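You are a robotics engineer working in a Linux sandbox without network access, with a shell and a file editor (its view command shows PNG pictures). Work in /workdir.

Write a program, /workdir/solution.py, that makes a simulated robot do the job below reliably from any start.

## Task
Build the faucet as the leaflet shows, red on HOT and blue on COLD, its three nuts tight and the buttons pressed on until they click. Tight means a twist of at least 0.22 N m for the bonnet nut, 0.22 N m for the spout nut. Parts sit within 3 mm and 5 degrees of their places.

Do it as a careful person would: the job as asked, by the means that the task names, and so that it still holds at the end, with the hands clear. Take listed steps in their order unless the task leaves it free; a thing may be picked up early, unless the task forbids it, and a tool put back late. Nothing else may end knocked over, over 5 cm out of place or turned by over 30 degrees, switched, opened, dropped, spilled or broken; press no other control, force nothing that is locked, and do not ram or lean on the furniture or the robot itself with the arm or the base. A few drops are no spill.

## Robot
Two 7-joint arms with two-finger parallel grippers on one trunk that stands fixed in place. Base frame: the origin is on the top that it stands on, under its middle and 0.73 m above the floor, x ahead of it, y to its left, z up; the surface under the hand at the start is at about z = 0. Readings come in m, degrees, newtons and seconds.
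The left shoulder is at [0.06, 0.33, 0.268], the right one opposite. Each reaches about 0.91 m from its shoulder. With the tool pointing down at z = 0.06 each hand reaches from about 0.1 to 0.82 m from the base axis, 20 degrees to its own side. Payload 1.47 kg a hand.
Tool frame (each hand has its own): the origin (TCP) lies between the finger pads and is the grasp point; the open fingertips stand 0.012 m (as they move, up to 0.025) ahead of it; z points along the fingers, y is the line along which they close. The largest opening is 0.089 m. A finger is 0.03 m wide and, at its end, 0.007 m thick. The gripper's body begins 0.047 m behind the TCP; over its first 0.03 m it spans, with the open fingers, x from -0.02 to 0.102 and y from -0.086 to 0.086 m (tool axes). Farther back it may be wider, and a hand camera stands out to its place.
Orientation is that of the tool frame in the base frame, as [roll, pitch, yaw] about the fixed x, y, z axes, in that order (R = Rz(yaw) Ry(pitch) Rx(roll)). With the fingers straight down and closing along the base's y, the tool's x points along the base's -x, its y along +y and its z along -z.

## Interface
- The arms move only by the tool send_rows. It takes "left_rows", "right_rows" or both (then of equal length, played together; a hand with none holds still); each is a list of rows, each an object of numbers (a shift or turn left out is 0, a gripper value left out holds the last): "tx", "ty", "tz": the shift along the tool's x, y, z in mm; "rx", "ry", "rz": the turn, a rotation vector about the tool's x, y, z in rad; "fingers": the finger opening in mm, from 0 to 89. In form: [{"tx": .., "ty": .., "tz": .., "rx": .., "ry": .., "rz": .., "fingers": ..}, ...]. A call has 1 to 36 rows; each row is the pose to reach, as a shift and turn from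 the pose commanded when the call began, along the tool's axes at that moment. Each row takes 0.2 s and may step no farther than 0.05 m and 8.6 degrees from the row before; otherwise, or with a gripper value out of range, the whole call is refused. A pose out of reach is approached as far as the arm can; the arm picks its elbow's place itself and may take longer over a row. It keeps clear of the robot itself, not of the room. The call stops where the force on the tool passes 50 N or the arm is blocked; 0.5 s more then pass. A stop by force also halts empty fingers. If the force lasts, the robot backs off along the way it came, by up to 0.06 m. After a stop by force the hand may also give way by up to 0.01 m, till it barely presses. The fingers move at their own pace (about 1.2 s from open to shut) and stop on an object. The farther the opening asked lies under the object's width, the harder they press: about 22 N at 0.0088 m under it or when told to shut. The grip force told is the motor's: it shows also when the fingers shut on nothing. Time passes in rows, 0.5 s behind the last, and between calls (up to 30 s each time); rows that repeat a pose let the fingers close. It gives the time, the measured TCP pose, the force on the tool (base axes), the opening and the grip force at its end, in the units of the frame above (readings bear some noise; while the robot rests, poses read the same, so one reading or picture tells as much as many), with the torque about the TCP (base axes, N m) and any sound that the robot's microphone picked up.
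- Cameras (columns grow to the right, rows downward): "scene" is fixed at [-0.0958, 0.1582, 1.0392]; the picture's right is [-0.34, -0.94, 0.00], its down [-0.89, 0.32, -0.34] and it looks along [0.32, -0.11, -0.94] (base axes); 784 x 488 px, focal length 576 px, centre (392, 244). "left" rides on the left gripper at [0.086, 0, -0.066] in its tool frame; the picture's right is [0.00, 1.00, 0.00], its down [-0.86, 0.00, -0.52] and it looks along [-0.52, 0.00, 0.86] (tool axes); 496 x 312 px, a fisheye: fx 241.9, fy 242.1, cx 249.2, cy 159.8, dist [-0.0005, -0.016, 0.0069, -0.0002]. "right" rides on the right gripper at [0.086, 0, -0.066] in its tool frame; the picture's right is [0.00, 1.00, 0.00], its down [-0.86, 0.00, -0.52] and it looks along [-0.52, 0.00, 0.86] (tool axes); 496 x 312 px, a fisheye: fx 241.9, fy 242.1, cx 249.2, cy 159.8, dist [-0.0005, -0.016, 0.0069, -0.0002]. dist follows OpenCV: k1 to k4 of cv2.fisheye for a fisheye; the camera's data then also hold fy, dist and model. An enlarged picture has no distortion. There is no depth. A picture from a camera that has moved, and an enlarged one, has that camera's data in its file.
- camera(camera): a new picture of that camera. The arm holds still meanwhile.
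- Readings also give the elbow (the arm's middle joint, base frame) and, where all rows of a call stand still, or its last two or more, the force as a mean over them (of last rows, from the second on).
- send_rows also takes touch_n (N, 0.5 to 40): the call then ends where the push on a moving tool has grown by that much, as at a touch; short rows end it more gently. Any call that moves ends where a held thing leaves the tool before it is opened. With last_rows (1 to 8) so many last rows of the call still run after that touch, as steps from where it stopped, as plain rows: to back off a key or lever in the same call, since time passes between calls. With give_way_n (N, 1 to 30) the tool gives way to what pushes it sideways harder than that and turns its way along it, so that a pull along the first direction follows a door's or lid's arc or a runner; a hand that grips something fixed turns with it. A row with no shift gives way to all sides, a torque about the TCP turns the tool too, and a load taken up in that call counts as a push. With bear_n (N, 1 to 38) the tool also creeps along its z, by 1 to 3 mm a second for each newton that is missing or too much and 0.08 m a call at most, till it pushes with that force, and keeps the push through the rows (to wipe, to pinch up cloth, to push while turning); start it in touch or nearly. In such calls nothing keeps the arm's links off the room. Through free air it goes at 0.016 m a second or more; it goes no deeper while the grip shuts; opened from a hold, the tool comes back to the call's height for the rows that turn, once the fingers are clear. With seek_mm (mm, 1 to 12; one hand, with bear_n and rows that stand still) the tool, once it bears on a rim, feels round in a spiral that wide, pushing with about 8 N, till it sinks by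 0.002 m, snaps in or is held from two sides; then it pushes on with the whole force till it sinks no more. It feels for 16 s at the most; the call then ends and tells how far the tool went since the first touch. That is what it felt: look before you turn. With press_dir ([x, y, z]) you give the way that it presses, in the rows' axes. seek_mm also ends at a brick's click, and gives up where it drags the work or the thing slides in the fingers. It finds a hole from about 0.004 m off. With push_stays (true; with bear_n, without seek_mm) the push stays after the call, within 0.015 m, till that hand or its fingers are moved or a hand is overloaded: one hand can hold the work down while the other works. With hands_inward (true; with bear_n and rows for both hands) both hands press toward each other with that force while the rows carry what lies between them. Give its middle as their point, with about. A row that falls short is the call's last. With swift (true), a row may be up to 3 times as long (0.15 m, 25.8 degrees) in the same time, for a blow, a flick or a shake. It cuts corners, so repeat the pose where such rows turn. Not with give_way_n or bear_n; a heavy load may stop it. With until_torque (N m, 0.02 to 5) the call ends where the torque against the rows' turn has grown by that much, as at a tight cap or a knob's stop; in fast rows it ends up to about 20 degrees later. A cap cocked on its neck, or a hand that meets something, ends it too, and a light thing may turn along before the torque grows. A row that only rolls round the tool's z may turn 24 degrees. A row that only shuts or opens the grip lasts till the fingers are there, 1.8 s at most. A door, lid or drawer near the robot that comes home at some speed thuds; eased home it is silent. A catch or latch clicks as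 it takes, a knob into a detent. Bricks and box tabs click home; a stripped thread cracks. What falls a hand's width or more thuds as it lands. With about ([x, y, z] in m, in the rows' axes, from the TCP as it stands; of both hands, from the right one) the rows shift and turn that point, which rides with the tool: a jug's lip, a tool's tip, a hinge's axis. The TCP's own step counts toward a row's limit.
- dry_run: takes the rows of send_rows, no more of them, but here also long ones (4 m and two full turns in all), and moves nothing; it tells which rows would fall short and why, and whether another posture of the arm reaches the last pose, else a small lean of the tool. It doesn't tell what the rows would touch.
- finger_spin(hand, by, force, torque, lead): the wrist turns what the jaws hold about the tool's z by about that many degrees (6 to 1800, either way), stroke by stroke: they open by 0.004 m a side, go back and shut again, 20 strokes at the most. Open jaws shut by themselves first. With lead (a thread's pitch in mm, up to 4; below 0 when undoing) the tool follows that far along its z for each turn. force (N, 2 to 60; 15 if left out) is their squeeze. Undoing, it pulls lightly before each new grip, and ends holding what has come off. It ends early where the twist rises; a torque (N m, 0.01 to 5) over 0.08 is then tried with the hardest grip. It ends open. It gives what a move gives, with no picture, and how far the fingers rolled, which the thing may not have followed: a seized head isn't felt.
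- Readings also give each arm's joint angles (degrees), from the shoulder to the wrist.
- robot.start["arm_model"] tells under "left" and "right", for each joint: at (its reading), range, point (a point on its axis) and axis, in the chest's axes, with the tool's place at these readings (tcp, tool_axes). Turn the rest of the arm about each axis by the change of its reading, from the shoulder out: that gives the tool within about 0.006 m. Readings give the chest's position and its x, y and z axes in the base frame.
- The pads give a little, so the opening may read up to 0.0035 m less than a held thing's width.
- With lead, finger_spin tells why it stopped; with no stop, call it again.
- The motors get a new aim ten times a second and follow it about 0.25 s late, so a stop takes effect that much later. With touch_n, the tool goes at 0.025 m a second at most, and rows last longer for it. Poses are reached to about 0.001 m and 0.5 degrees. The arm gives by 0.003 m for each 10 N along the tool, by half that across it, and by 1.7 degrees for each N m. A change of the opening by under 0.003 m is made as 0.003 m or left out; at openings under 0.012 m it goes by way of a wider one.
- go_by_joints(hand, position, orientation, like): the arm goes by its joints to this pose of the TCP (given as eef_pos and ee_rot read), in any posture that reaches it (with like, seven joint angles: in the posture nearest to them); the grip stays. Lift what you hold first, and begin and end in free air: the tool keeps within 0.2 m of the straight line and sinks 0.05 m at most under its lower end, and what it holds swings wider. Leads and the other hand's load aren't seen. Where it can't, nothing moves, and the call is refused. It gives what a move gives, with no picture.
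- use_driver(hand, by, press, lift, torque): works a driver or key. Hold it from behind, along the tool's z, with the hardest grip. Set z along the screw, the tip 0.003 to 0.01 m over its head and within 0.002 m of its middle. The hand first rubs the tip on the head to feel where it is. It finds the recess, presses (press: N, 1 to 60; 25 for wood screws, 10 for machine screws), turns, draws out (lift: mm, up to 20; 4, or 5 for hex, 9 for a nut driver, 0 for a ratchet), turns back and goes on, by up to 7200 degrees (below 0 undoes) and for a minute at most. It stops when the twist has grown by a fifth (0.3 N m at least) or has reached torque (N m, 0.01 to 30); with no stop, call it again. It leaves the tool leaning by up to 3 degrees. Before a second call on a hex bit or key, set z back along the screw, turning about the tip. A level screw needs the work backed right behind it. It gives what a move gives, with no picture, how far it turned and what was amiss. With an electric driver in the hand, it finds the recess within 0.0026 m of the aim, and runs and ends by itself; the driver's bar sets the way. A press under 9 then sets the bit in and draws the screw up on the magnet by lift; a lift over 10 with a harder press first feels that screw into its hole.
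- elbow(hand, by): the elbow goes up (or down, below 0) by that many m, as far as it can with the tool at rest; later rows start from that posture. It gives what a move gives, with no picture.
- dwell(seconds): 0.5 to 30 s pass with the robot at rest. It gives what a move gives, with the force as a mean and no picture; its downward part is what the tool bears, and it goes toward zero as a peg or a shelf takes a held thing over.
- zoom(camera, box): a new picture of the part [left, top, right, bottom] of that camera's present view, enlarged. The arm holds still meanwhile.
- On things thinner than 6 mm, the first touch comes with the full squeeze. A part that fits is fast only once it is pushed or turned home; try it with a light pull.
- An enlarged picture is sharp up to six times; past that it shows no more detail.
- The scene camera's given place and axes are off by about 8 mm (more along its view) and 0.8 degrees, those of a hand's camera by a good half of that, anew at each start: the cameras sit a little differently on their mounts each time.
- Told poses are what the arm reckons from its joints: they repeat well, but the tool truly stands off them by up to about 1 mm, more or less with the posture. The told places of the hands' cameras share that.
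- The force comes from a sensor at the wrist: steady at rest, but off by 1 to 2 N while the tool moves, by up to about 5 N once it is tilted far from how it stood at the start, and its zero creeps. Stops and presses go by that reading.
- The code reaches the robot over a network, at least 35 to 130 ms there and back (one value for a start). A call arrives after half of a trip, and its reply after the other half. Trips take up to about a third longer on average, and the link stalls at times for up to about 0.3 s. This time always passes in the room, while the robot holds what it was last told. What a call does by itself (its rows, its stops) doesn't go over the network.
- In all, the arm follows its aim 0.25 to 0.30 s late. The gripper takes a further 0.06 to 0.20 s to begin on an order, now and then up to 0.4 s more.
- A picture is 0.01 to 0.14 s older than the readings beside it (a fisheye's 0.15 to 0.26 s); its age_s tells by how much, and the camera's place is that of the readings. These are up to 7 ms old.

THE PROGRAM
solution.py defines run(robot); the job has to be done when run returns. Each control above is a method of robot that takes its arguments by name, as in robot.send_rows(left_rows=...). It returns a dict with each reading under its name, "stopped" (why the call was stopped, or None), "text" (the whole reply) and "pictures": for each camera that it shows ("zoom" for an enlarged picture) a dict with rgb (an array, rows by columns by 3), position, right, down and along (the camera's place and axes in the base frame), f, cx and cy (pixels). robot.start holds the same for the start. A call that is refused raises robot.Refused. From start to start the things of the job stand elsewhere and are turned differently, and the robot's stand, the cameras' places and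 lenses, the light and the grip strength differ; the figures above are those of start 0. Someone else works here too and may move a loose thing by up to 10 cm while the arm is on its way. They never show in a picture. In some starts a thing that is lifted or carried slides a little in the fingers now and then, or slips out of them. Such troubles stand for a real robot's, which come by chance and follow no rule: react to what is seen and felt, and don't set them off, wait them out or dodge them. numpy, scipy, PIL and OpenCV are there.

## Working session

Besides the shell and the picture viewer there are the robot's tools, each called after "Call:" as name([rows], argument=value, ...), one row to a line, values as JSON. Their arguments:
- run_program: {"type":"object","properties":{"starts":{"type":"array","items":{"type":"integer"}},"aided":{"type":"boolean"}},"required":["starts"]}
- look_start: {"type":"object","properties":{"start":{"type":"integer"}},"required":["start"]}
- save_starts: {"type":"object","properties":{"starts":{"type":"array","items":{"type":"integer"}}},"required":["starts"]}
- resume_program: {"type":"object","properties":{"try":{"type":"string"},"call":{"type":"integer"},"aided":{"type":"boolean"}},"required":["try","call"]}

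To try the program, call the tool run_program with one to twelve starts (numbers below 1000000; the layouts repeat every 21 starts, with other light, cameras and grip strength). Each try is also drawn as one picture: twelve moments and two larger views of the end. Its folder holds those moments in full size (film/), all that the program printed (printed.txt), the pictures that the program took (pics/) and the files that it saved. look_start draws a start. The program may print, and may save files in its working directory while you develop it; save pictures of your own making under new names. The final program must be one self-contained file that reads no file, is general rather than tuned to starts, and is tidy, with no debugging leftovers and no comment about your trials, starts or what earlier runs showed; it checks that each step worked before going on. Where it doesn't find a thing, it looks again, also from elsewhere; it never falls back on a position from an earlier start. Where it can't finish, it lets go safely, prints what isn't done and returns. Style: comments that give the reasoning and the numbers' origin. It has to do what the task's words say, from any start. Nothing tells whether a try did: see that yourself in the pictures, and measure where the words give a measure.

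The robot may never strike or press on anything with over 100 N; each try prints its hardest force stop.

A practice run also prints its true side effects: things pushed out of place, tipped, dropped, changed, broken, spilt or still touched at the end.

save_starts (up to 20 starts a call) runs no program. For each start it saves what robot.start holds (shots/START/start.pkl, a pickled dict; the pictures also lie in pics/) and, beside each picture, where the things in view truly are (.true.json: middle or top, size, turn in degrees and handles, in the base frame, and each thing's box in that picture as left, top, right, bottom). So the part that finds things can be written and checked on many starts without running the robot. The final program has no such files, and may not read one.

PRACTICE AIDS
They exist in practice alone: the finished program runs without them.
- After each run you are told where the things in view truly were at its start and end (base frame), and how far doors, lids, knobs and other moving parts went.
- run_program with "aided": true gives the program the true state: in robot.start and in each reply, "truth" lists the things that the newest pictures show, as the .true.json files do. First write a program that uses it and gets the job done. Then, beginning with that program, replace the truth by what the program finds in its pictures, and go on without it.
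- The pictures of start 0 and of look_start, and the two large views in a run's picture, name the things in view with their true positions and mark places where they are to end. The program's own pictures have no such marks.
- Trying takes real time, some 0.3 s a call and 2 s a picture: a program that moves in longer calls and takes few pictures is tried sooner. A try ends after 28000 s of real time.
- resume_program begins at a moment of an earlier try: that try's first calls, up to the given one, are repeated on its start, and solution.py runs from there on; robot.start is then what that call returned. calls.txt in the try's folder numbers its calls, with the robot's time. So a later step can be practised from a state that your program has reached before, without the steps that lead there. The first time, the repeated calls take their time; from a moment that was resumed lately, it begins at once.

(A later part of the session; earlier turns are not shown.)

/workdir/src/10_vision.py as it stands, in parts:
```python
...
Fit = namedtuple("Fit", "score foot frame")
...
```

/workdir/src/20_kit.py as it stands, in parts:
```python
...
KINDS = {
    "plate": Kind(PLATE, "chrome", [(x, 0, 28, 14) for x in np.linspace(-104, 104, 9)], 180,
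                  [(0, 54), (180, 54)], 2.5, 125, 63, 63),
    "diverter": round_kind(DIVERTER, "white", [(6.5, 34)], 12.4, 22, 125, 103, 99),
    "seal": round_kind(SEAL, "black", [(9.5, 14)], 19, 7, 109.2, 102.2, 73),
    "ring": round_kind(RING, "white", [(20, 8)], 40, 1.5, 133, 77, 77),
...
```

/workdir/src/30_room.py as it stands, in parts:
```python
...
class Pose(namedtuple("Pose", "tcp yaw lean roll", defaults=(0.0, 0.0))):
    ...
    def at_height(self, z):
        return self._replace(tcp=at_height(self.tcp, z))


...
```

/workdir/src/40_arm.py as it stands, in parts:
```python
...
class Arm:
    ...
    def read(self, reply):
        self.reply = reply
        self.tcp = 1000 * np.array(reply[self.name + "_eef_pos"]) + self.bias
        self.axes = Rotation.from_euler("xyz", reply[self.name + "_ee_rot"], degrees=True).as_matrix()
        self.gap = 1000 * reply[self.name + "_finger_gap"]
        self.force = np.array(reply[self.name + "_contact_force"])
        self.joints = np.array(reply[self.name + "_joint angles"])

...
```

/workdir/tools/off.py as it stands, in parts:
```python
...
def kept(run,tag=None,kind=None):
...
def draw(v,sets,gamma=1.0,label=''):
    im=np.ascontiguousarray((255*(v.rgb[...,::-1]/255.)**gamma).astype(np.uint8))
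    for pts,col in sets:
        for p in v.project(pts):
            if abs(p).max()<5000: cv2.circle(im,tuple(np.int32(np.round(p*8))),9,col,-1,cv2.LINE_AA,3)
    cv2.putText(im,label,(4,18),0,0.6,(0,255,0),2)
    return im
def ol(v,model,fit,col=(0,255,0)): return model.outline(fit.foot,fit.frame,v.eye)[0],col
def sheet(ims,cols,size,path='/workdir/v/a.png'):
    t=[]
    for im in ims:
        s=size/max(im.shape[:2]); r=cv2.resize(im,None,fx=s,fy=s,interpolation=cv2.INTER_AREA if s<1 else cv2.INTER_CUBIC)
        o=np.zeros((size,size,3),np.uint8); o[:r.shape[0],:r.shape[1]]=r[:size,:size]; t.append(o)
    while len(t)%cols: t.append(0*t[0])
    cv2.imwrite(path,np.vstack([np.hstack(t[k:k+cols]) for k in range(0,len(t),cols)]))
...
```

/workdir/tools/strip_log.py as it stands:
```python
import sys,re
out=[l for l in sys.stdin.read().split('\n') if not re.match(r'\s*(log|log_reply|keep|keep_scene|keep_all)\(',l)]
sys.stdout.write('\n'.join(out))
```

View /workdir/v/a.png

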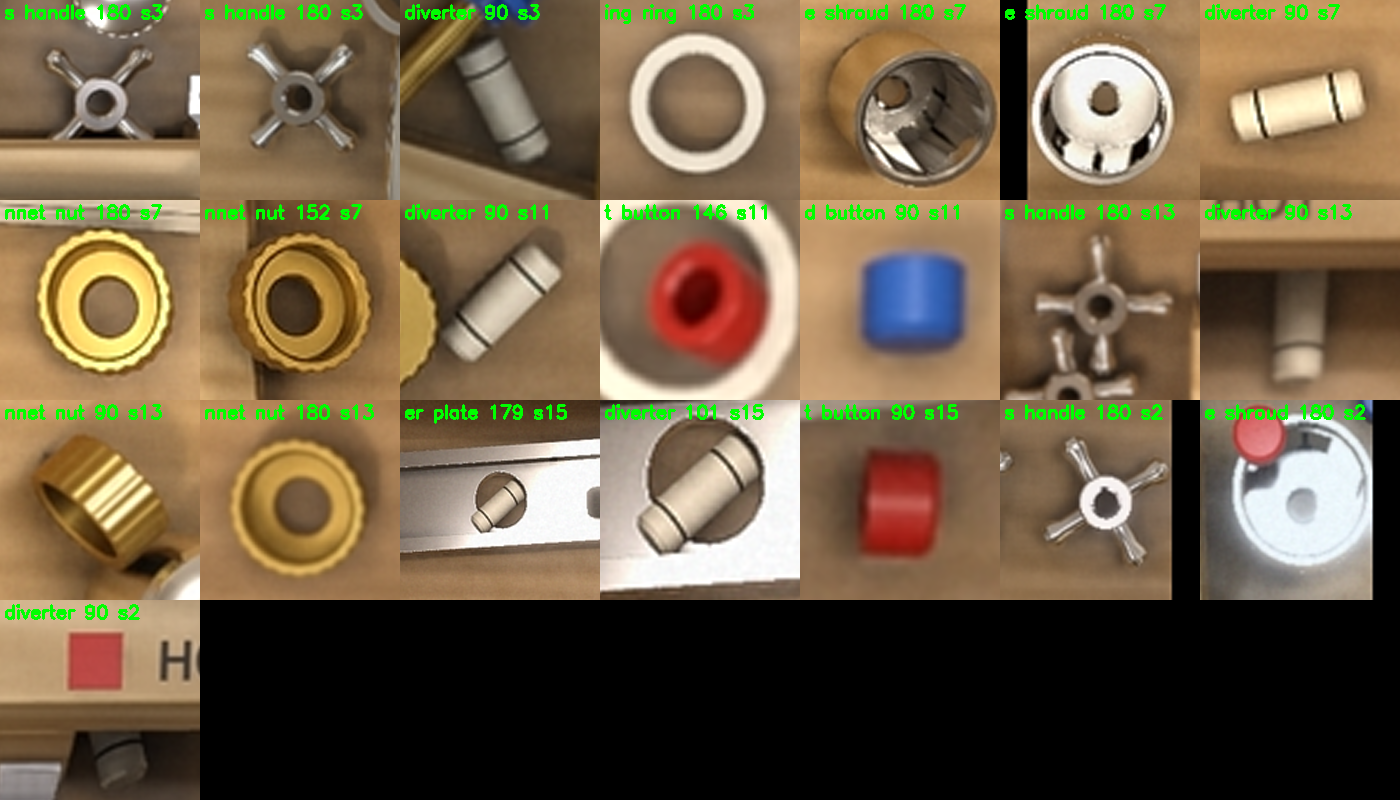

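```bash
cd /workdir
python3 - <<'E'
exec(open('/workdir/tools/off.py').read())
ims=[]
K=kept('027_start3','after')+kept('027_start9','after','seal')+kept('027_start4','after','seal')[:1]
for n,k,v,rest in K:
    place,frame=rest[:2]; kind=KINDS[k]
    ims.append(draw(v,[ol(v,kind.model,Fit(0,at_height(place,kind.seat),frame))] if k!='seal' else [],gamma=0.7,label=n[3:]+k))
sheet(ims,5,290)
E
```

```text
(no output)
```

View /workdir/v/a.png

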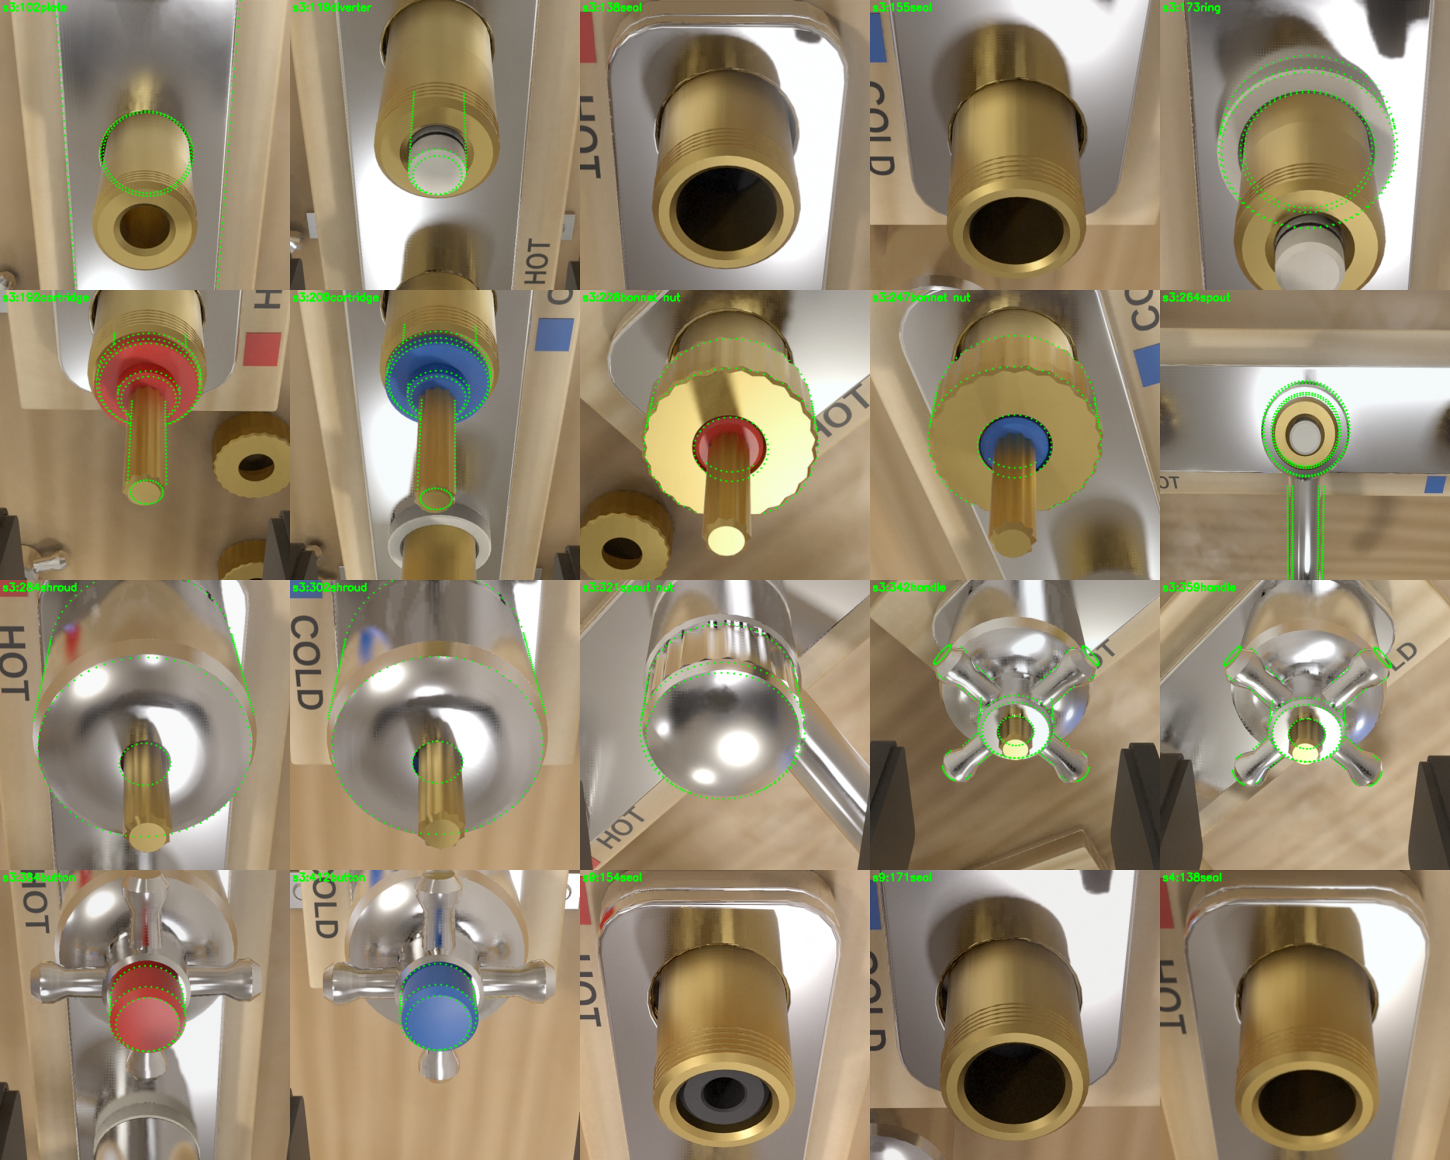

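```bash
cd /workdir && wc -l src/*.py tools/*.py && cat tools/build.sh
```

```text
    67 src/00_head.py
   321 src/10_vision.py
   127 src/20_kit.py
    84 src/30_room.py
   223 src/40_arm.py
   148 src/45_bench.py
   436 src/50_job.py
    12 src/90_run.py
    59 src/dev.py
    40 src/dev_drop.py
     7 src/dev_run.py
    23 src/dev_survey.py
     6 src/dev_x.py
    45 tools/an1.py
    31 tools/an2.py
    45 tools/an3.py
    28 tools/an4.py
    14 tools/an5.py
    18 tools/an6.py
    35 tools/devlib.py
    54 tools/geo.py
    17 tools/mont.py
    43 tools/off.py
    14 tools/ortho_scene.py
     3 tools/strip_log.py
     6 tools/sub.py
    16 tools/t1.py
    12 tools/t10.py
    16 tools/t11.py
    13 tools/t12.py
    18 tools/t2.py
    15 tools/t3.py
    11 tools/t4.py
    26 tools/t5.py
    20 tools/t6.py
    19 tools/t7.py
    20 tools/t8.py
    12 tools/t9.py
     6 tools/truth.py
  2110 total
#!/bin/bash
# build.sh [dev run file]  (no argument: final program)
cd /workdir
if [ -n "$1" ]; then cat src/[0-9]*.py src/dev.py src/$1.py > solution.py; else cat src/[0-9]*.py | python3 tools/strip_log.py > solution.py; fi
python3 -c "import ast;ast.parse(open('solution.py').read())"
```

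```bash
cd /workdir && cat src/00_head.py src/10_vision.py src/20_kit.py
```

```text
"""Builds the two-handle faucet in the order of its leaflet.

Lengths are in mm and angles in degrees, unless a name or comment says otherwise.
"""
from collections import namedtuple
from itertools import product

import cv2
import numpy as np
from scipy import ndimage
from scipy.linalg import block_diag
from scipy.optimize import least_squares
from scipy.spatial.transform import Rotation

UP = np.array([0.0, 0.0, 1.0])


class Trouble(Exception):
    """A step did not work out; the text says what was seen or felt."""


class Dropped(Trouble):
    """A held part has left the fingers."""


def unit(v):
    return v / np.linalg.norm(v, axis=-1, keepdims=True)


def wrap(angle, period=360.0):
    return (angle + period / 2) % period - period / 2


def heading(angle):
    a = np.radians(angle)
    return np.stack([np.cos(a), np.sin(a), 0 * a], -1)


def bearing(v):
    return np.degrees(np.arctan2(v[..., 1], v[..., 0]))


def flat(v):
    """Horizontal length of a vector."""
    return np.hypot(v[..., 0], v[..., 1])


def at_height(point, z):
    return np.array([point[0], point[1], z], float)


def turn(rotvec):
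    return cv2.Rodrigues(np.array(rotvec, float))[0]


def yawed(angle):
    return turn(np.radians(angle) * UP)


def angle_between(a, b):
    return np.degrees(np.arccos(np.clip(a @ b, -1, 1)))


def frame_around(axis):
    """Columns: two directions across the axis, then the axis."""
    first = unit(np.cross([0.0, 1.0, 0.0] if abs(axis[1]) < 0.9 else [1.0, 0.0, 0.0], axis))
    return np.column_stack([first, np.cross(axis, first), axis])


# ---------------------------------------------------------------- pictures and outline fits

class View:
    """An enlarged (distortion-free) picture, with its camera corrected by the mount's error."""

    def __init__(self, picture, mount):
        u, _, vt = np.linalg.svd([picture["right"], picture["down"], picture["along"]])
        self.told = u @ vt, 1000 * np.array(picture["position"])
        self.rgb = picture["rgb"]
        self.f = picture["f"]
        self.centre = np.array([picture["cx"], picture["cy"]]) - 0.5  # as an array index
        self.fields = {}
        self.remount(mount)

    def remount(self, mount):
        self.axes, self.eye = mounted(self.told, mount)

    def project(self, points):
        q = (points - self.eye) @ self.axes.T
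        return q[..., :2] / np.maximum(q[..., 2:], 1.0) * self.f + self.centre

    def ray(self, pixel):
        return unit(np.append((pixel - self.centre) / self.f, 1.0) @ self.axes)

    def px_per_mm(self, point):
        return self.f / max((point - self.eye) @ self.axes[2], 1.0)

    def inside(self, pixels, border=2):
        size = np.array(self.rgb.shape[1::-1])
        return np.all((pixels >= border) & (pixels < size - 1 - border), axis=-1)

    def trace(self, points, tangents):
        """Pixels of outline points, and the outline's normal at each."""
        pixels = self.project(points)
        along = unit(self.project(points + 0.1 * tangents) - pixels + 1e-12)
        return pixels, np.stack([along[..., 1], -along[..., 0]], -1)

    def share(self, colour, points):
        """The share of the points that show this colour. The wood has green and blue at about 0.78
        and 0.52 of its red; the limits lie halfway from there to each paint."""
        pixels = self.project(points)
        r, g, b = sample(self.rgb, pixels).T.astype(float)
        grey = (g > 0.72 * r) & (g < 1.12 * r) & (b > 0.58 * r) & (b < 1.15 * g)
        match = {"red": (g < 0.6 * r) & (b > 0.45 * g) & (b < 1.3 * g), "blue": (b > r) & (g > 0.75 * r) & (b > g),
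                 "black": grey & (r < 85), "white": grey & (r > 100) & (b > 0.66 * r), "chrome": grey,
                 "brass": (b < 0.56 * r) & (g > 0.66 * r) & (g < 1.05 * r)}[colour]
        return np.mean(match & self.inside(pixels))

    def coarse_edges(self, point, cell):
        """The edge field in cells of about that many mm at the point, and its scale."""
        scale = min(1.0, 2.0 ** (round(-2 * np.log2(cell * self.px_per_mm(point))) / 2))
        if scale not in self.fields:
            small = cv2.resize(self.rgb, None, fx=scale, fy=scale, interpolation=cv2.INTER_AREA)
            self.fields[scale] = edge_field(*gradients(small, 0.8), 0.04)
        return self.fields[scale], scale

    def busy(self, point, radius, cell):
        """Whether there are clear edges near the point, which bare wood does not have."""
        field, scale = self.coarse_edges(point, cell)
        half = int(radius * self.px_per_mm(point) * scale)
        left, top = np.maximum(self.project(point) * scale - half, 0).astype(int)
        return np.sum(flat(field[top:top + 2 * half, left:left + 2 * half]) > 0.6) > 25


def mounted(told, mount):
    """Camera axes and place; mount is a shift and a rotation vector in the camera's axes."""
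    axes, eye = told
    return turn(mount[3:]).T @ axes, eye + mount[:3] @ axes


def sample(image, pixels):
    grid = np.float32(pixels).reshape(-1, pixels.shape[-2], 2)
    values = cv2.remap(image, grid, None, cv2.INTER_LINEAR, borderMode=cv2.BORDER_REPLICATE)
    return values.reshape(pixels.shape[:-1] + image.shape[2:])


def gradients(rgb, blur):
    """Gradients of log colour, so that an edge counts alike in shade and in glare."""
    image = cv2.GaussianBlur(np.log(np.float32(rgb) + 20), (0, 0), blur)
    return cv2.Sobel(image, -1, 1, 0) / 8, cv2.Sobel(image, -1, 0, 1) / 8


def edge_field(gx, gy, floor):
    """Cosine and sine of twice the edge direction, fading out below the floor's contrast.

    Summed along an outline this gives near 1 for true edges and near 0 for clutter, whichever
    side is brighter. That matters for chrome, whose look changes with every viewpoint."""
    xx, yy, xy = (gx * gx).sum(-1), (gy * gy).sum(-1), (gx * gy).sum(-1)
    return np.stack([xx - yy, 2 * xy], -1) / (xx + yy + floor ** 2)[..., None]


def doubled(normals):
    x, y = normals[..., 0], normals[..., 1]
    return np.stack([x * x - y * y, 2 * x * y], -1)


class Shape:
    """A turned piece: its half section as (radius, height over the foot), and the corners of
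    that section that show as sharp rims."""

    GRID = 10  # cells per mm of the section's raster
    SIGHT = np.r_[np.arange(0.5, 4, 0.3), np.arange(4, 70, 1.0)]  # steps along a line of sight

    def __init__(self, section, rims=()):
        section = np.array(section, float)
        self.radius, self.height = section.max(0)
        self.bottom = section[:, 1].min()
        cells = np.int32((section - [0, self.bottom]) * self.GRID)
        self.solid = np.zeros(cells.max(0)[::-1] + 1, np.uint8)
        cv2.fillPoly(self.solid, [cells], 1)
        self.rims, self.tangents = np.zeros((2, 0, 3))
        for radius, z in section[list(rims)]:
            angles = np.linspace(0, 360, int(np.clip(5 * radius, 32, 80)), endpoint=False)
            self.rims = np.vstack([self.rims, radius * heading(angles) + z * UP])
            self.tangents = np.vstack([self.tangents, heading(angles + 90)])
        stretches = list(zip(section, np.roll(section, -1, 0)))
        # The section runs over the top outward, so a falling upright stretch is an outer wall.
        self.walls = [(a[0], b[1], a[1]) for a, b in stretches if a[0] == b[0] and a[1] - b[1] > 3.5]
        around = heading(np.arange(0, 360, 20.0))
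        self.skin = np.vstack([radius * around + z * UP for a, b in stretches
                               if np.hypot(*(b - a)) > 2.5 for radius, z in [(a + b) / 2] if radius])

    def silhouettes(self, eye):
        """Points along the outer walls where the line of sight grazes them."""
        lines = [np.zeros((0, 3))]
        for radius, low, high in self.walls:
            if flat(eye) > 1.5 * radius:
                heights = np.linspace(low + 1, high - 1, int(np.clip((high - low) * 0.8, 3, 50)))
                for side in (-1, 1):
                    angle = bearing(eye) + side * np.degrees(np.arccos(radius / flat(eye)))
                    lines.append((radius + 0.01) * heading(angle) + heights[:, None] * UP)
        return np.vstack(lines)

    def shows(self, points, eye):
        """Which points the piece itself does not hide from the eye."""
        sight = points[:, None] + self.SIGHT[:, None] * unit(eye - points)[:, None]
        cells = [(sight[..., 2] - self.bottom) * self.GRID, flat(sight) * self.GRID + 1.5]
        return ~ndimage.map_coordinates(self.solid, cells, order=0).any(1)


class Model:
    """A rigid thing: turned pieces, each as (shape, foot, axis), and straight edges (from, to)."""

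    def __init__(self, *pieces, edges=()):
        self.pieces = [(shape, np.array(foot, float), frame_around(unit(np.array(axis, float))))
                       for shape, foot, axis in pieces]
        self.edges = []
        for a, b in np.array(edges, float).reshape(-1, 2, 3):
            points = np.linspace(a, b, int(np.linalg.norm(b - a) / 2.5))
            self.edges.append((points, 0 * points + unit(b - a)))

    @classmethod
    def turned(cls, section, rims):
        return cls((Shape(section, rims), (0, 0, 0), UP))

    def in_sight(self, foot, frame, eye):
        for shape, place, axes in self.pieces:
            place, axes = foot + frame @ place, frame @ axes
            yield shape, place, axes, (eye - place) @ axes

    def outline(self, foot, frame, eye):
        """Points and tangents of the edges that show from the eye."""
        lines = [(foot + points @ frame.T, tangents @ frame.T) for points, tangents in self.edges]
        for shape, place, axes, own_eye in self.in_sight(foot, frame, eye):
            walls = shape.silhouettes(own_eye)
            points, tangents = np.vstack([shape.rims, walls]), np.vstack([shape.tangents, 0 * walls + UP])
            seen = shape.shows(points, own_eye)
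            lines.append((place + points[seen] @ axes.T, tangents[seen] @ axes.T))
        return [np.vstack(column) for column in zip(*lines)]

    def surface(self, foot, frame, eye):
        """Points on the faces that show from the eye."""
        return np.vstack([place + shape.skin[shape.shows(shape.skin, own_eye)] @ axes.T
                          for shape, place, axes, own_eye in self.in_sight(foot, frame, eye)])


# foot is a model's origin, and the columns of frame are its axes. A score near 1 means that the
# picture has an edge all along the outline; chance gives less than 0.3.
Fit = namedtuple("Fit", "score foot frame")
LEVEL = np.eye(3)
ON_ITS_PLANE = np.diag([20.0, 20.0, 0.3])


def by_score(fit):
    return fit.score


def best_shift(view, points, tangents, reach, cell):
    """The shift in pixels, up to reach mm, that lays an outline best on the edges, and its score."""
    middle = points.mean(0)
    field, scale = view.coarse_edges(middle, cell)
    pixels, normals = view.trace(points, tangents)
    span = int(min(reach * view.px_per_mm(middle) * scale, 300)) + 1
    near = view.inside(pixels, -span / scale)
    if not near.any():
        return np.zeros(2), 0.0
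    cells = np.round((pixels[near] + 0.5) * scale - 0.5).astype(int)
    corner, size = cells.min(0), np.ptp(cells, axis=0) + 1
    kernel = np.zeros((size[1], size[0], 2), np.float32)
    np.add.at(kernel, tuple((cells - corner).T[::-1]), doubled(normals[near]))
    patch = cv2.warpAffine(field, np.column_stack([np.eye(2), span - corner]), (size + 2 * span).tolist())
    _, total, _, place = cv2.minMaxLoc(cv2.matchTemplate(patch, kernel, cv2.TM_CCORR))
    return (np.array(place) - span) / scale, total / len(points)


def shift_onto(view, points, tangents, reach, cell, slack=ON_ITS_PLANE, start=0.0):
    """best_shift as a move in space: of all moves that look the same, the one the slack favours."""
    middle = points.mean(0)
    shift, score = best_shift(view, points, tangents, reach, cell)
    ray, stiffness = view.ray(view.project(middle) + shift), np.linalg.inv(slack)
    along, offset = ray @ stiffness, (view.eye - middle + start) @ stiffness
    return view.eye - middle - ray * (offset @ along) / (along @ along), score


def nearest_edges(gx, gy, pixels, normals, window):
    """Offsets along the normals to the strongest nearby edges, and whether there are any."""
    offsets = np.arange(-window, window + 0.1, 0.5)
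    line = pixels[:, None] + offsets[:, None] * normals[:, None]
    nx, ny = normals[:, None, :1], normals[:, None, 1:]
    strength = np.linalg.norm(sample(gx, line) * nx + sample(gy, line) * ny, axis=-1)
    peak = np.zeros(strength.shape, bool)
    peak[:, 1:-1] = (strength[:, 1:-1] > strength[:, :-2]) & (strength[:, 1:-1] >= strength[:, 2:])
    merit = peak * np.minimum(strength, 0.05) * np.exp(-(offsets / window) ** 2)
    best = np.clip(merit.argmax(1), 1, len(offsets) - 2)
    before, top, after = (strength[np.arange(len(best)), best + k] for k in (-1, 0, 1))
    vertex = 0.25 * (before - after) / np.minimum(before - 2 * top + after, -1e-9)
    return offsets[best] + np.clip(vertex, -0.25, 0.25), merit.max(1) > 0.008


def fit_outline(view, model, foot, frame=LEVEL, reach=8.0, slack=ON_ITS_PLANE, turns=(), hidden=None):
    """Fits a model to a picture, starting within reach of the given foot.

    The rows of slack are how far the foot may be off in three directions; turns are the axes about
    which the thing may be turned; hidden tells which points something else covers."""
    def visible():
        points, tangents = model.outline(foot, frame, view.eye)
        keep = view.inside(view.project(points), -10) & ~(hidden(points) if hidden else np.False_)
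        return points[keep], tangents[keep]

    expected, stiffness = foot, np.linalg.inv(slack)
    for span in (reach, min(reach, 2.0)):
        points, tangents = visible()
        if len(points) < 10:
            return Fit(0.0, foot, frame)
        foot = foot + shift_onto(view, points, tangents, span, 0.4, slack, foot - expected)[0]
    gx, gy = gradients(view.rgb, 1.1)
    scale = view.px_per_mm(foot)
    # Edge errors hang together along a rim, so each point counts as good to only 1.5 px.
    prior = 1.5 * block_diag(stiffness.T, np.eye(len(turns)) / 20)
    for window in (0.7, 0.55, 0.4, 0.3, 0.25):
        points, tangents = visible()
        if len(points) < 10:
            return Fit(0.0, foot, frame)
        pixels, normals = view.trace(points, tangents)
        window = np.clip(round(window * scale), 2, 20)
        offsets, found = nearest_edges(gx, gy, pixels, normals, window)
        found &= view.inside(pixels)
        middle = points.mean(0)
        motions = list(np.eye(3)) + [np.radians(np.cross(axis, points - middle)) for axis in turns]
        jacobian = np.column_stack([((view.project(points + 0.1 * m) - pixels) * normals).sum(1) * 10
                                    for m in motions])
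        pull = prior.T @ prior @ np.r_[expected - foot, np.zeros(len(turns))]
        step = np.zeros(len(prior))
        for _ in range(4):
            weight = found / (1 + ((offsets - jacobian @ step) / (0.35 * window)) ** 2)
            step = np.linalg.solve(jacobian.T * weight @ jacobian + prior.T @ prior,
                                   jacobian.T @ (weight * offsets) + pull)
        tip = turn(np.radians(step[3:] @ np.reshape(turns, (-1, 3))))
        foot, frame = middle + tip @ (foot - middle) + step[:3], tip @ frame
    agreement = (sample(edge_field(gx, gy, 0.015), pixels) * doubled(normals)).sum(1)
    whole = len(model.outline(foot, frame, view.eye)[0])
    # A few points at the picture's border can match by chance, so they count as half the outline.
    return Fit(float(agreement @ view.inside(pixels)) / max(len(points), whole / 2), foot, frame)


def scan(views, model, stances, spots, reach, cell=0.8):
    """Tries a model in each stance (a frame, and the foot's place over the spot) around each spot.

    Gives the best match for each spot and view."""
    matches = []
    frame, offset = stances[0]
    middles = spots + np.median(model.outline(offset, frame, 1000 * UP)[0][:, 2]) * UP
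    for view in views:
        near = view.inside(view.project(middles), -reach * view.px_per_mm(middles[0]) / 2)
        for spot, middle in zip(spots[near], middles[near]):
            if view.busy(middle, reach + 10, cell):
                tries = []
                for frame, offset in stances:
                    move, score = shift_onto(view, *model.outline(spot + offset, frame, view.eye), reach, cell)
                    tries.append(Fit(score, spot + offset + move, frame))
                matches.append((max(tries, key=by_score), view))
    return matches


def distinct(matches, apart, count):
    """The best matches that lie apart from one another."""
    kept = []
    for match in sorted(matches, key=lambda match: -match[0].score):
        if len(kept) < count and all(flat(match[0].foot - other[0].foot) > apart for other in kept):
            kept.append(match)
    return kept


def support(views, model, fit, reach):
    """A fit's score over all the views, each of which may show but a part of the thing."""
    shares, scores = [], []
    for view in views:
        points, tangents = model.outline(fit.foot, fit.frame, view.eye)
        seen = view.inside(view.project(points))
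        if seen.sum() > 25:
            shares.append(seen.mean())
            scores.append(best_shift(view, points[seen], tangents[seen], reach, 0.8)[1])
    return np.dot(shares, scores) / max(sum(shares), 1.0)


def grid(xs, ys, spacing):
    """Spots on the table that cover those ranges."""
    x, y = np.meshgrid(*[np.arange(low, high + spacing / 2, spacing) for low, high in (xs, ys)])
    return np.column_stack([x.ravel(), y.ravel(), 0 * x.ravel()])


# ---------------------------------------------------------------- the kit

# All sections were measured by fitting circles to enlarged pictures from several sides. The posts'
# heights count from their tops.
SIDE_POST = Shape([(10.25, -20), (10.25, -1.45), (11.55, 0), (13.75, 0), (15, -1.4), (15, -20)], (1, 2, 3, 4))
CENTRE_POST = Shape([(6.72, -20), (6.72, -1.65), (8.2, 0), (12.5, 0), (14.05, -1.8), (14.05, -20)], (1, 2, 3, 4))
POST_SPACING = 102.0
POST_TOP = {1: 109.2, 0: 125.0, -1: 109.2}  # left, centre and right
POST = {side: Model((SIDE_POST if side else CENTRE_POST, (0, 0, 0), UP)) for side in POST_TOP}
BODY = Model(*[(SIDE_POST if side else CENTRE_POST, (0, side * POST_SPACING, top - POST_TOP[0]), UP)
               for side, top in POST_TOP.items()])

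PLATE_HOLE = Shape([(14.6, 10), (14.6, 13.2), (15.4, 14), (26, 14), (26, 12)], (1, 2))
PLATE_END_HOLE = Shape([(15.5, 10), (15.5, 13.2), (16.3, 14), (26, 14), (26, 12)], (1, 2))
PLATE = Model((PLATE_HOLE, (0, 0, 0), UP), *[(PLATE_END_HOLE, (x, 0, 0), UP) for x in (-POST_SPACING, POST_SPACING)],
              edges=[((-115, y, 13), (115, y, 13)) for y in (-27, 27)]
              + [((x, -14, 13), (x, 14, 13)) for x in (-129, 129)])

SPOUT_HUB = Shape([(14.5, 0), (14.5, 30.2), (15.2, 31), (18.6, 31), (19.4, 29.8), (19.4, 0)], (1, 2, 3, 4, 5))
SPOUT_RISE = 0.385  # of its tube, which points at a spot 16 mm up the hub's axis
# The tube is 9 in radius, but mirrors the table from 6.5 outward, where its clearest edges are.
SPOUT = Model((SPOUT_HUB, (0, 0, 0), UP), *[(Shape([(0, end), (r, end), (r, end - 62), (0, end - 62)]), (0, 0, 16),
                                             (1, 0, SPOUT_RISE)) for r in (6.5, 9) for end in (88, 150)])

HANDLE_HUB = Shape([(4.6, 0), (4.6, 15.4), (4.9, 16), (9.3, 16), (10.5, 14.4), (10.5, 0)], (2, 3, 4))
HANDLE_ARM = Shape([(0, 28), (3.3, 28), (4.8, 26.5), (4.8, 22.5), (3.6, 20), (3.6, 12), (0, 12)], (1,))
HANDLE = Model((HANDLE_HUB, (0, 0, 0), UP), *[(HANDLE_ARM, (0, 0, 9), heading(a)) for a in (0.0, 90.0, 180.0, 270.0)])

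DIVERTER = Model.turned([(0, 34), (5.2, 34), (6.2, 32.9), (6.2, 0), (0, 0)], (1, 2))
SEAL = Model.turned([(4.4, 0), (4.4, 13.4), (4.8, 14), (8.7, 14), (9.5, 12.8), (9.5, 0)], (2, 3, 4, 5))
RING = Model.turned([(14.35, 0), (14.35, 7.2), (15.1, 8), (19.3, 8), (20, 7.2), (20, 0)], range(6))
CARTRIDGE = Model.turned([(0, 64), (3.3, 64), (4, 62.5), (4, 31), (6.6, 31), (7.5, 30), (7.5, 25.5),
                          (12.3, 25.5), (13, 24.7), (13, 22), (9.7, 22), (9.7, 0), (0, 0)], (1, 4, 5, 7, 8, 9))
BONNET_NUT = Model.turned([(15, 0), (15, 13), (8.1, 13), (8.1, 17), (18.4, 17), (19, 16), (19, 0)], (2, 3, 5, 6))
SHROUD = Model.turned([(5.2, 48), (5.2, 50), (14, 48.6), (22.3, 45.8), (24, 43), (24, 0), (22, 0)], (1, 3, 5))
SPOUT_NUT = Model.turned([(0, 22), (10, 21.5), (16.9, 20.3), (18.3, 18.4), (18.3, 0), (0, 0)], (2, 3, 4))
BUTTON = Model.turned([(0, 12), (7, 12), (8.5, 9.8), (8.5, 0), (0, 0)], (1, 2, 3))

# The leaflet stands behind the faucet and leans back by 28 degrees.
LEAFLET_WIDTH, LEAFLET_TOP = 430.0, 270.0
LEAFLET_RISE = np.array([np.tan(np.radians(28)), 0.0, 1.0])  # per mm of height


def leaflet_model(ends, sides, height):
    """The leaflet's foot line between two values of y, and its rising edges at those of sides."""
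    return Model(edges=[[(0, y, 0) for y in ends]] + [[(0, y, 0), (0, y, 0) + height * LEAFLET_RISE] for y in sides])


# hull: upright cylinders (x, z, radius, height) that contain the part
# period: the turn after which it looks the same, or 0 if it is round
# grips: how the jaws may take it, as (bearing of the camera's side from its x axis, width)
# tips: how far over its foot the fingertips stay, clear of what it goes into
# entry, stop, seat: the foot's height where it meets what it goes on, where the hand can lower it
#     no further, and where it ends up; all found by touch
Kind = namedtuple("Kind", "model colour hull period grips tips entry stop seat")


def round_kind(model, colour, hull, width, *heights):
    return Kind(model, colour, [(0, 0, *cylinder) for cylinder in hull], 0,
                [(angle, width) for angle in range(0, 360, 15)], *heights)


KINDS = {
    "plate": Kind(PLATE, "chrome", [(x, 0, 28, 14) for x in np.linspace(-104, 104, 9)], 180,
                  [(0, 54), (180, 54)], 2.5, 125, 63, 63),
    "diverter": round_kind(DIVERTER, "white", [(6.5, 34)], 12.4, 22, 125, 103, 99),
    "seal": round_kind(SEAL, "black", [(9.5, 14)], 19, 7, 109.2, 102.2, 73),
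    "ring": round_kind(RING, "white", [(20, 8)], 40, 1.5, 133, 77, 77),
    "cartridge": round_kind(CARTRIDGE, None, [(13, 31), (4, 64)], 8.5, 38, 109.2, 87, 87),
    "bonnet nut": round_kind(BONNET_NUT, "brass", [(19.5, 17)], 38.5, 3, 151, 108, 101.3),
    "spout": Kind(SPOUT, "chrome", [(0, 0, 19.5, 31)] + [(x, 2 + SPOUT_RISE * x, 12, 26) for x in range(30, 171, 14)],
                  360, [(180, 18)], 29, 133, 85, 85),
    "shroud": round_kind(SHROUD, "chrome", [(24, 50)], 48, 20, 151, 77, 77),
    "spout nut": round_kind(SPOUT_NUT, "chrome", [(19, 22)], 37.5, 8, 133, 124, 117),
    "handle": Kind(HANDLE, "chrome", [(0, 0, 28, 16)], 90,
                   [(angle, 42 if angle % 90 else 56) for angle in range(0, 360, 45)], 2.5, 151, 127, 127),
    "button": round_kind(BUTTON, None, [(8.5, 12)], 17, 3, 151, 146, 143),
}
# The pads hold only 0.05 N m about the line of the jaws, so the spout is taken by its tube, this far
# from the hub and near its balance point.
SPOUT_GRIP = 70.0


class Part:
    def __init__(self, kind_name, post="centre"):
        self.kind_name, self.kind, self.post = kind_name, KINDS[kind_name], post
        self.name = kind_name if post == "centre" else post + " " + kind_name
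        self.colour = self.kind.colour or {"hot": "red", "cold": "blue"}[post]
        self.radius = self.kind.hull[0][2]
        self.height = max(height for x, _, _, height in self.kind.hull if abs(x) < 1)
        self.foot = None  # the middle of its underside; None while it is held or missing
        self.frame = LEVEL
        self.last_place = None
        self.done = False

    @property
    def axis(self):
        return self.frame[:, 2]

    @property
    def yaw(self):
        return bearing(self.frame[:, 0])

    def hull_points(self):
        """In the part's own axes."""
        around = heading(np.arange(0, 360, 30.0))
        return np.vstack([[x, 0, z + rise] + radius * around
                          for x, z, radius, height in self.kind.hull for rise in (0, height)])

    def prisms(self):
        prisms = []
        for x, z, radius, height in self.kind.hull:
            middle = self.foot + self.frame @ [x, 0, z + height / 2]
            top = middle[2] + height / 2 * abs(self.axis[2]) + radius * flat(self.axis)
            prisms.append(prism(middle, top, radius, bearing(self.axis), height * flat(self.axis)))
        return prisms


def parts_in_order():
    """The leaflet's steps 2 to 8; the body of step 1 already stands on its stand."""
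    def pair(kind_name):
        return [Part(kind_name, "hot"), Part(kind_name, "cold")]

    return [Part("plate"), Part("diverter"), *pair("seal"), Part("ring"), *pair("cartridge"), *pair("bonnet nut"),
            Part("spout"), *pair("shroud"), Part("spout nut"), *pair("handle"), *pair("button")]
```

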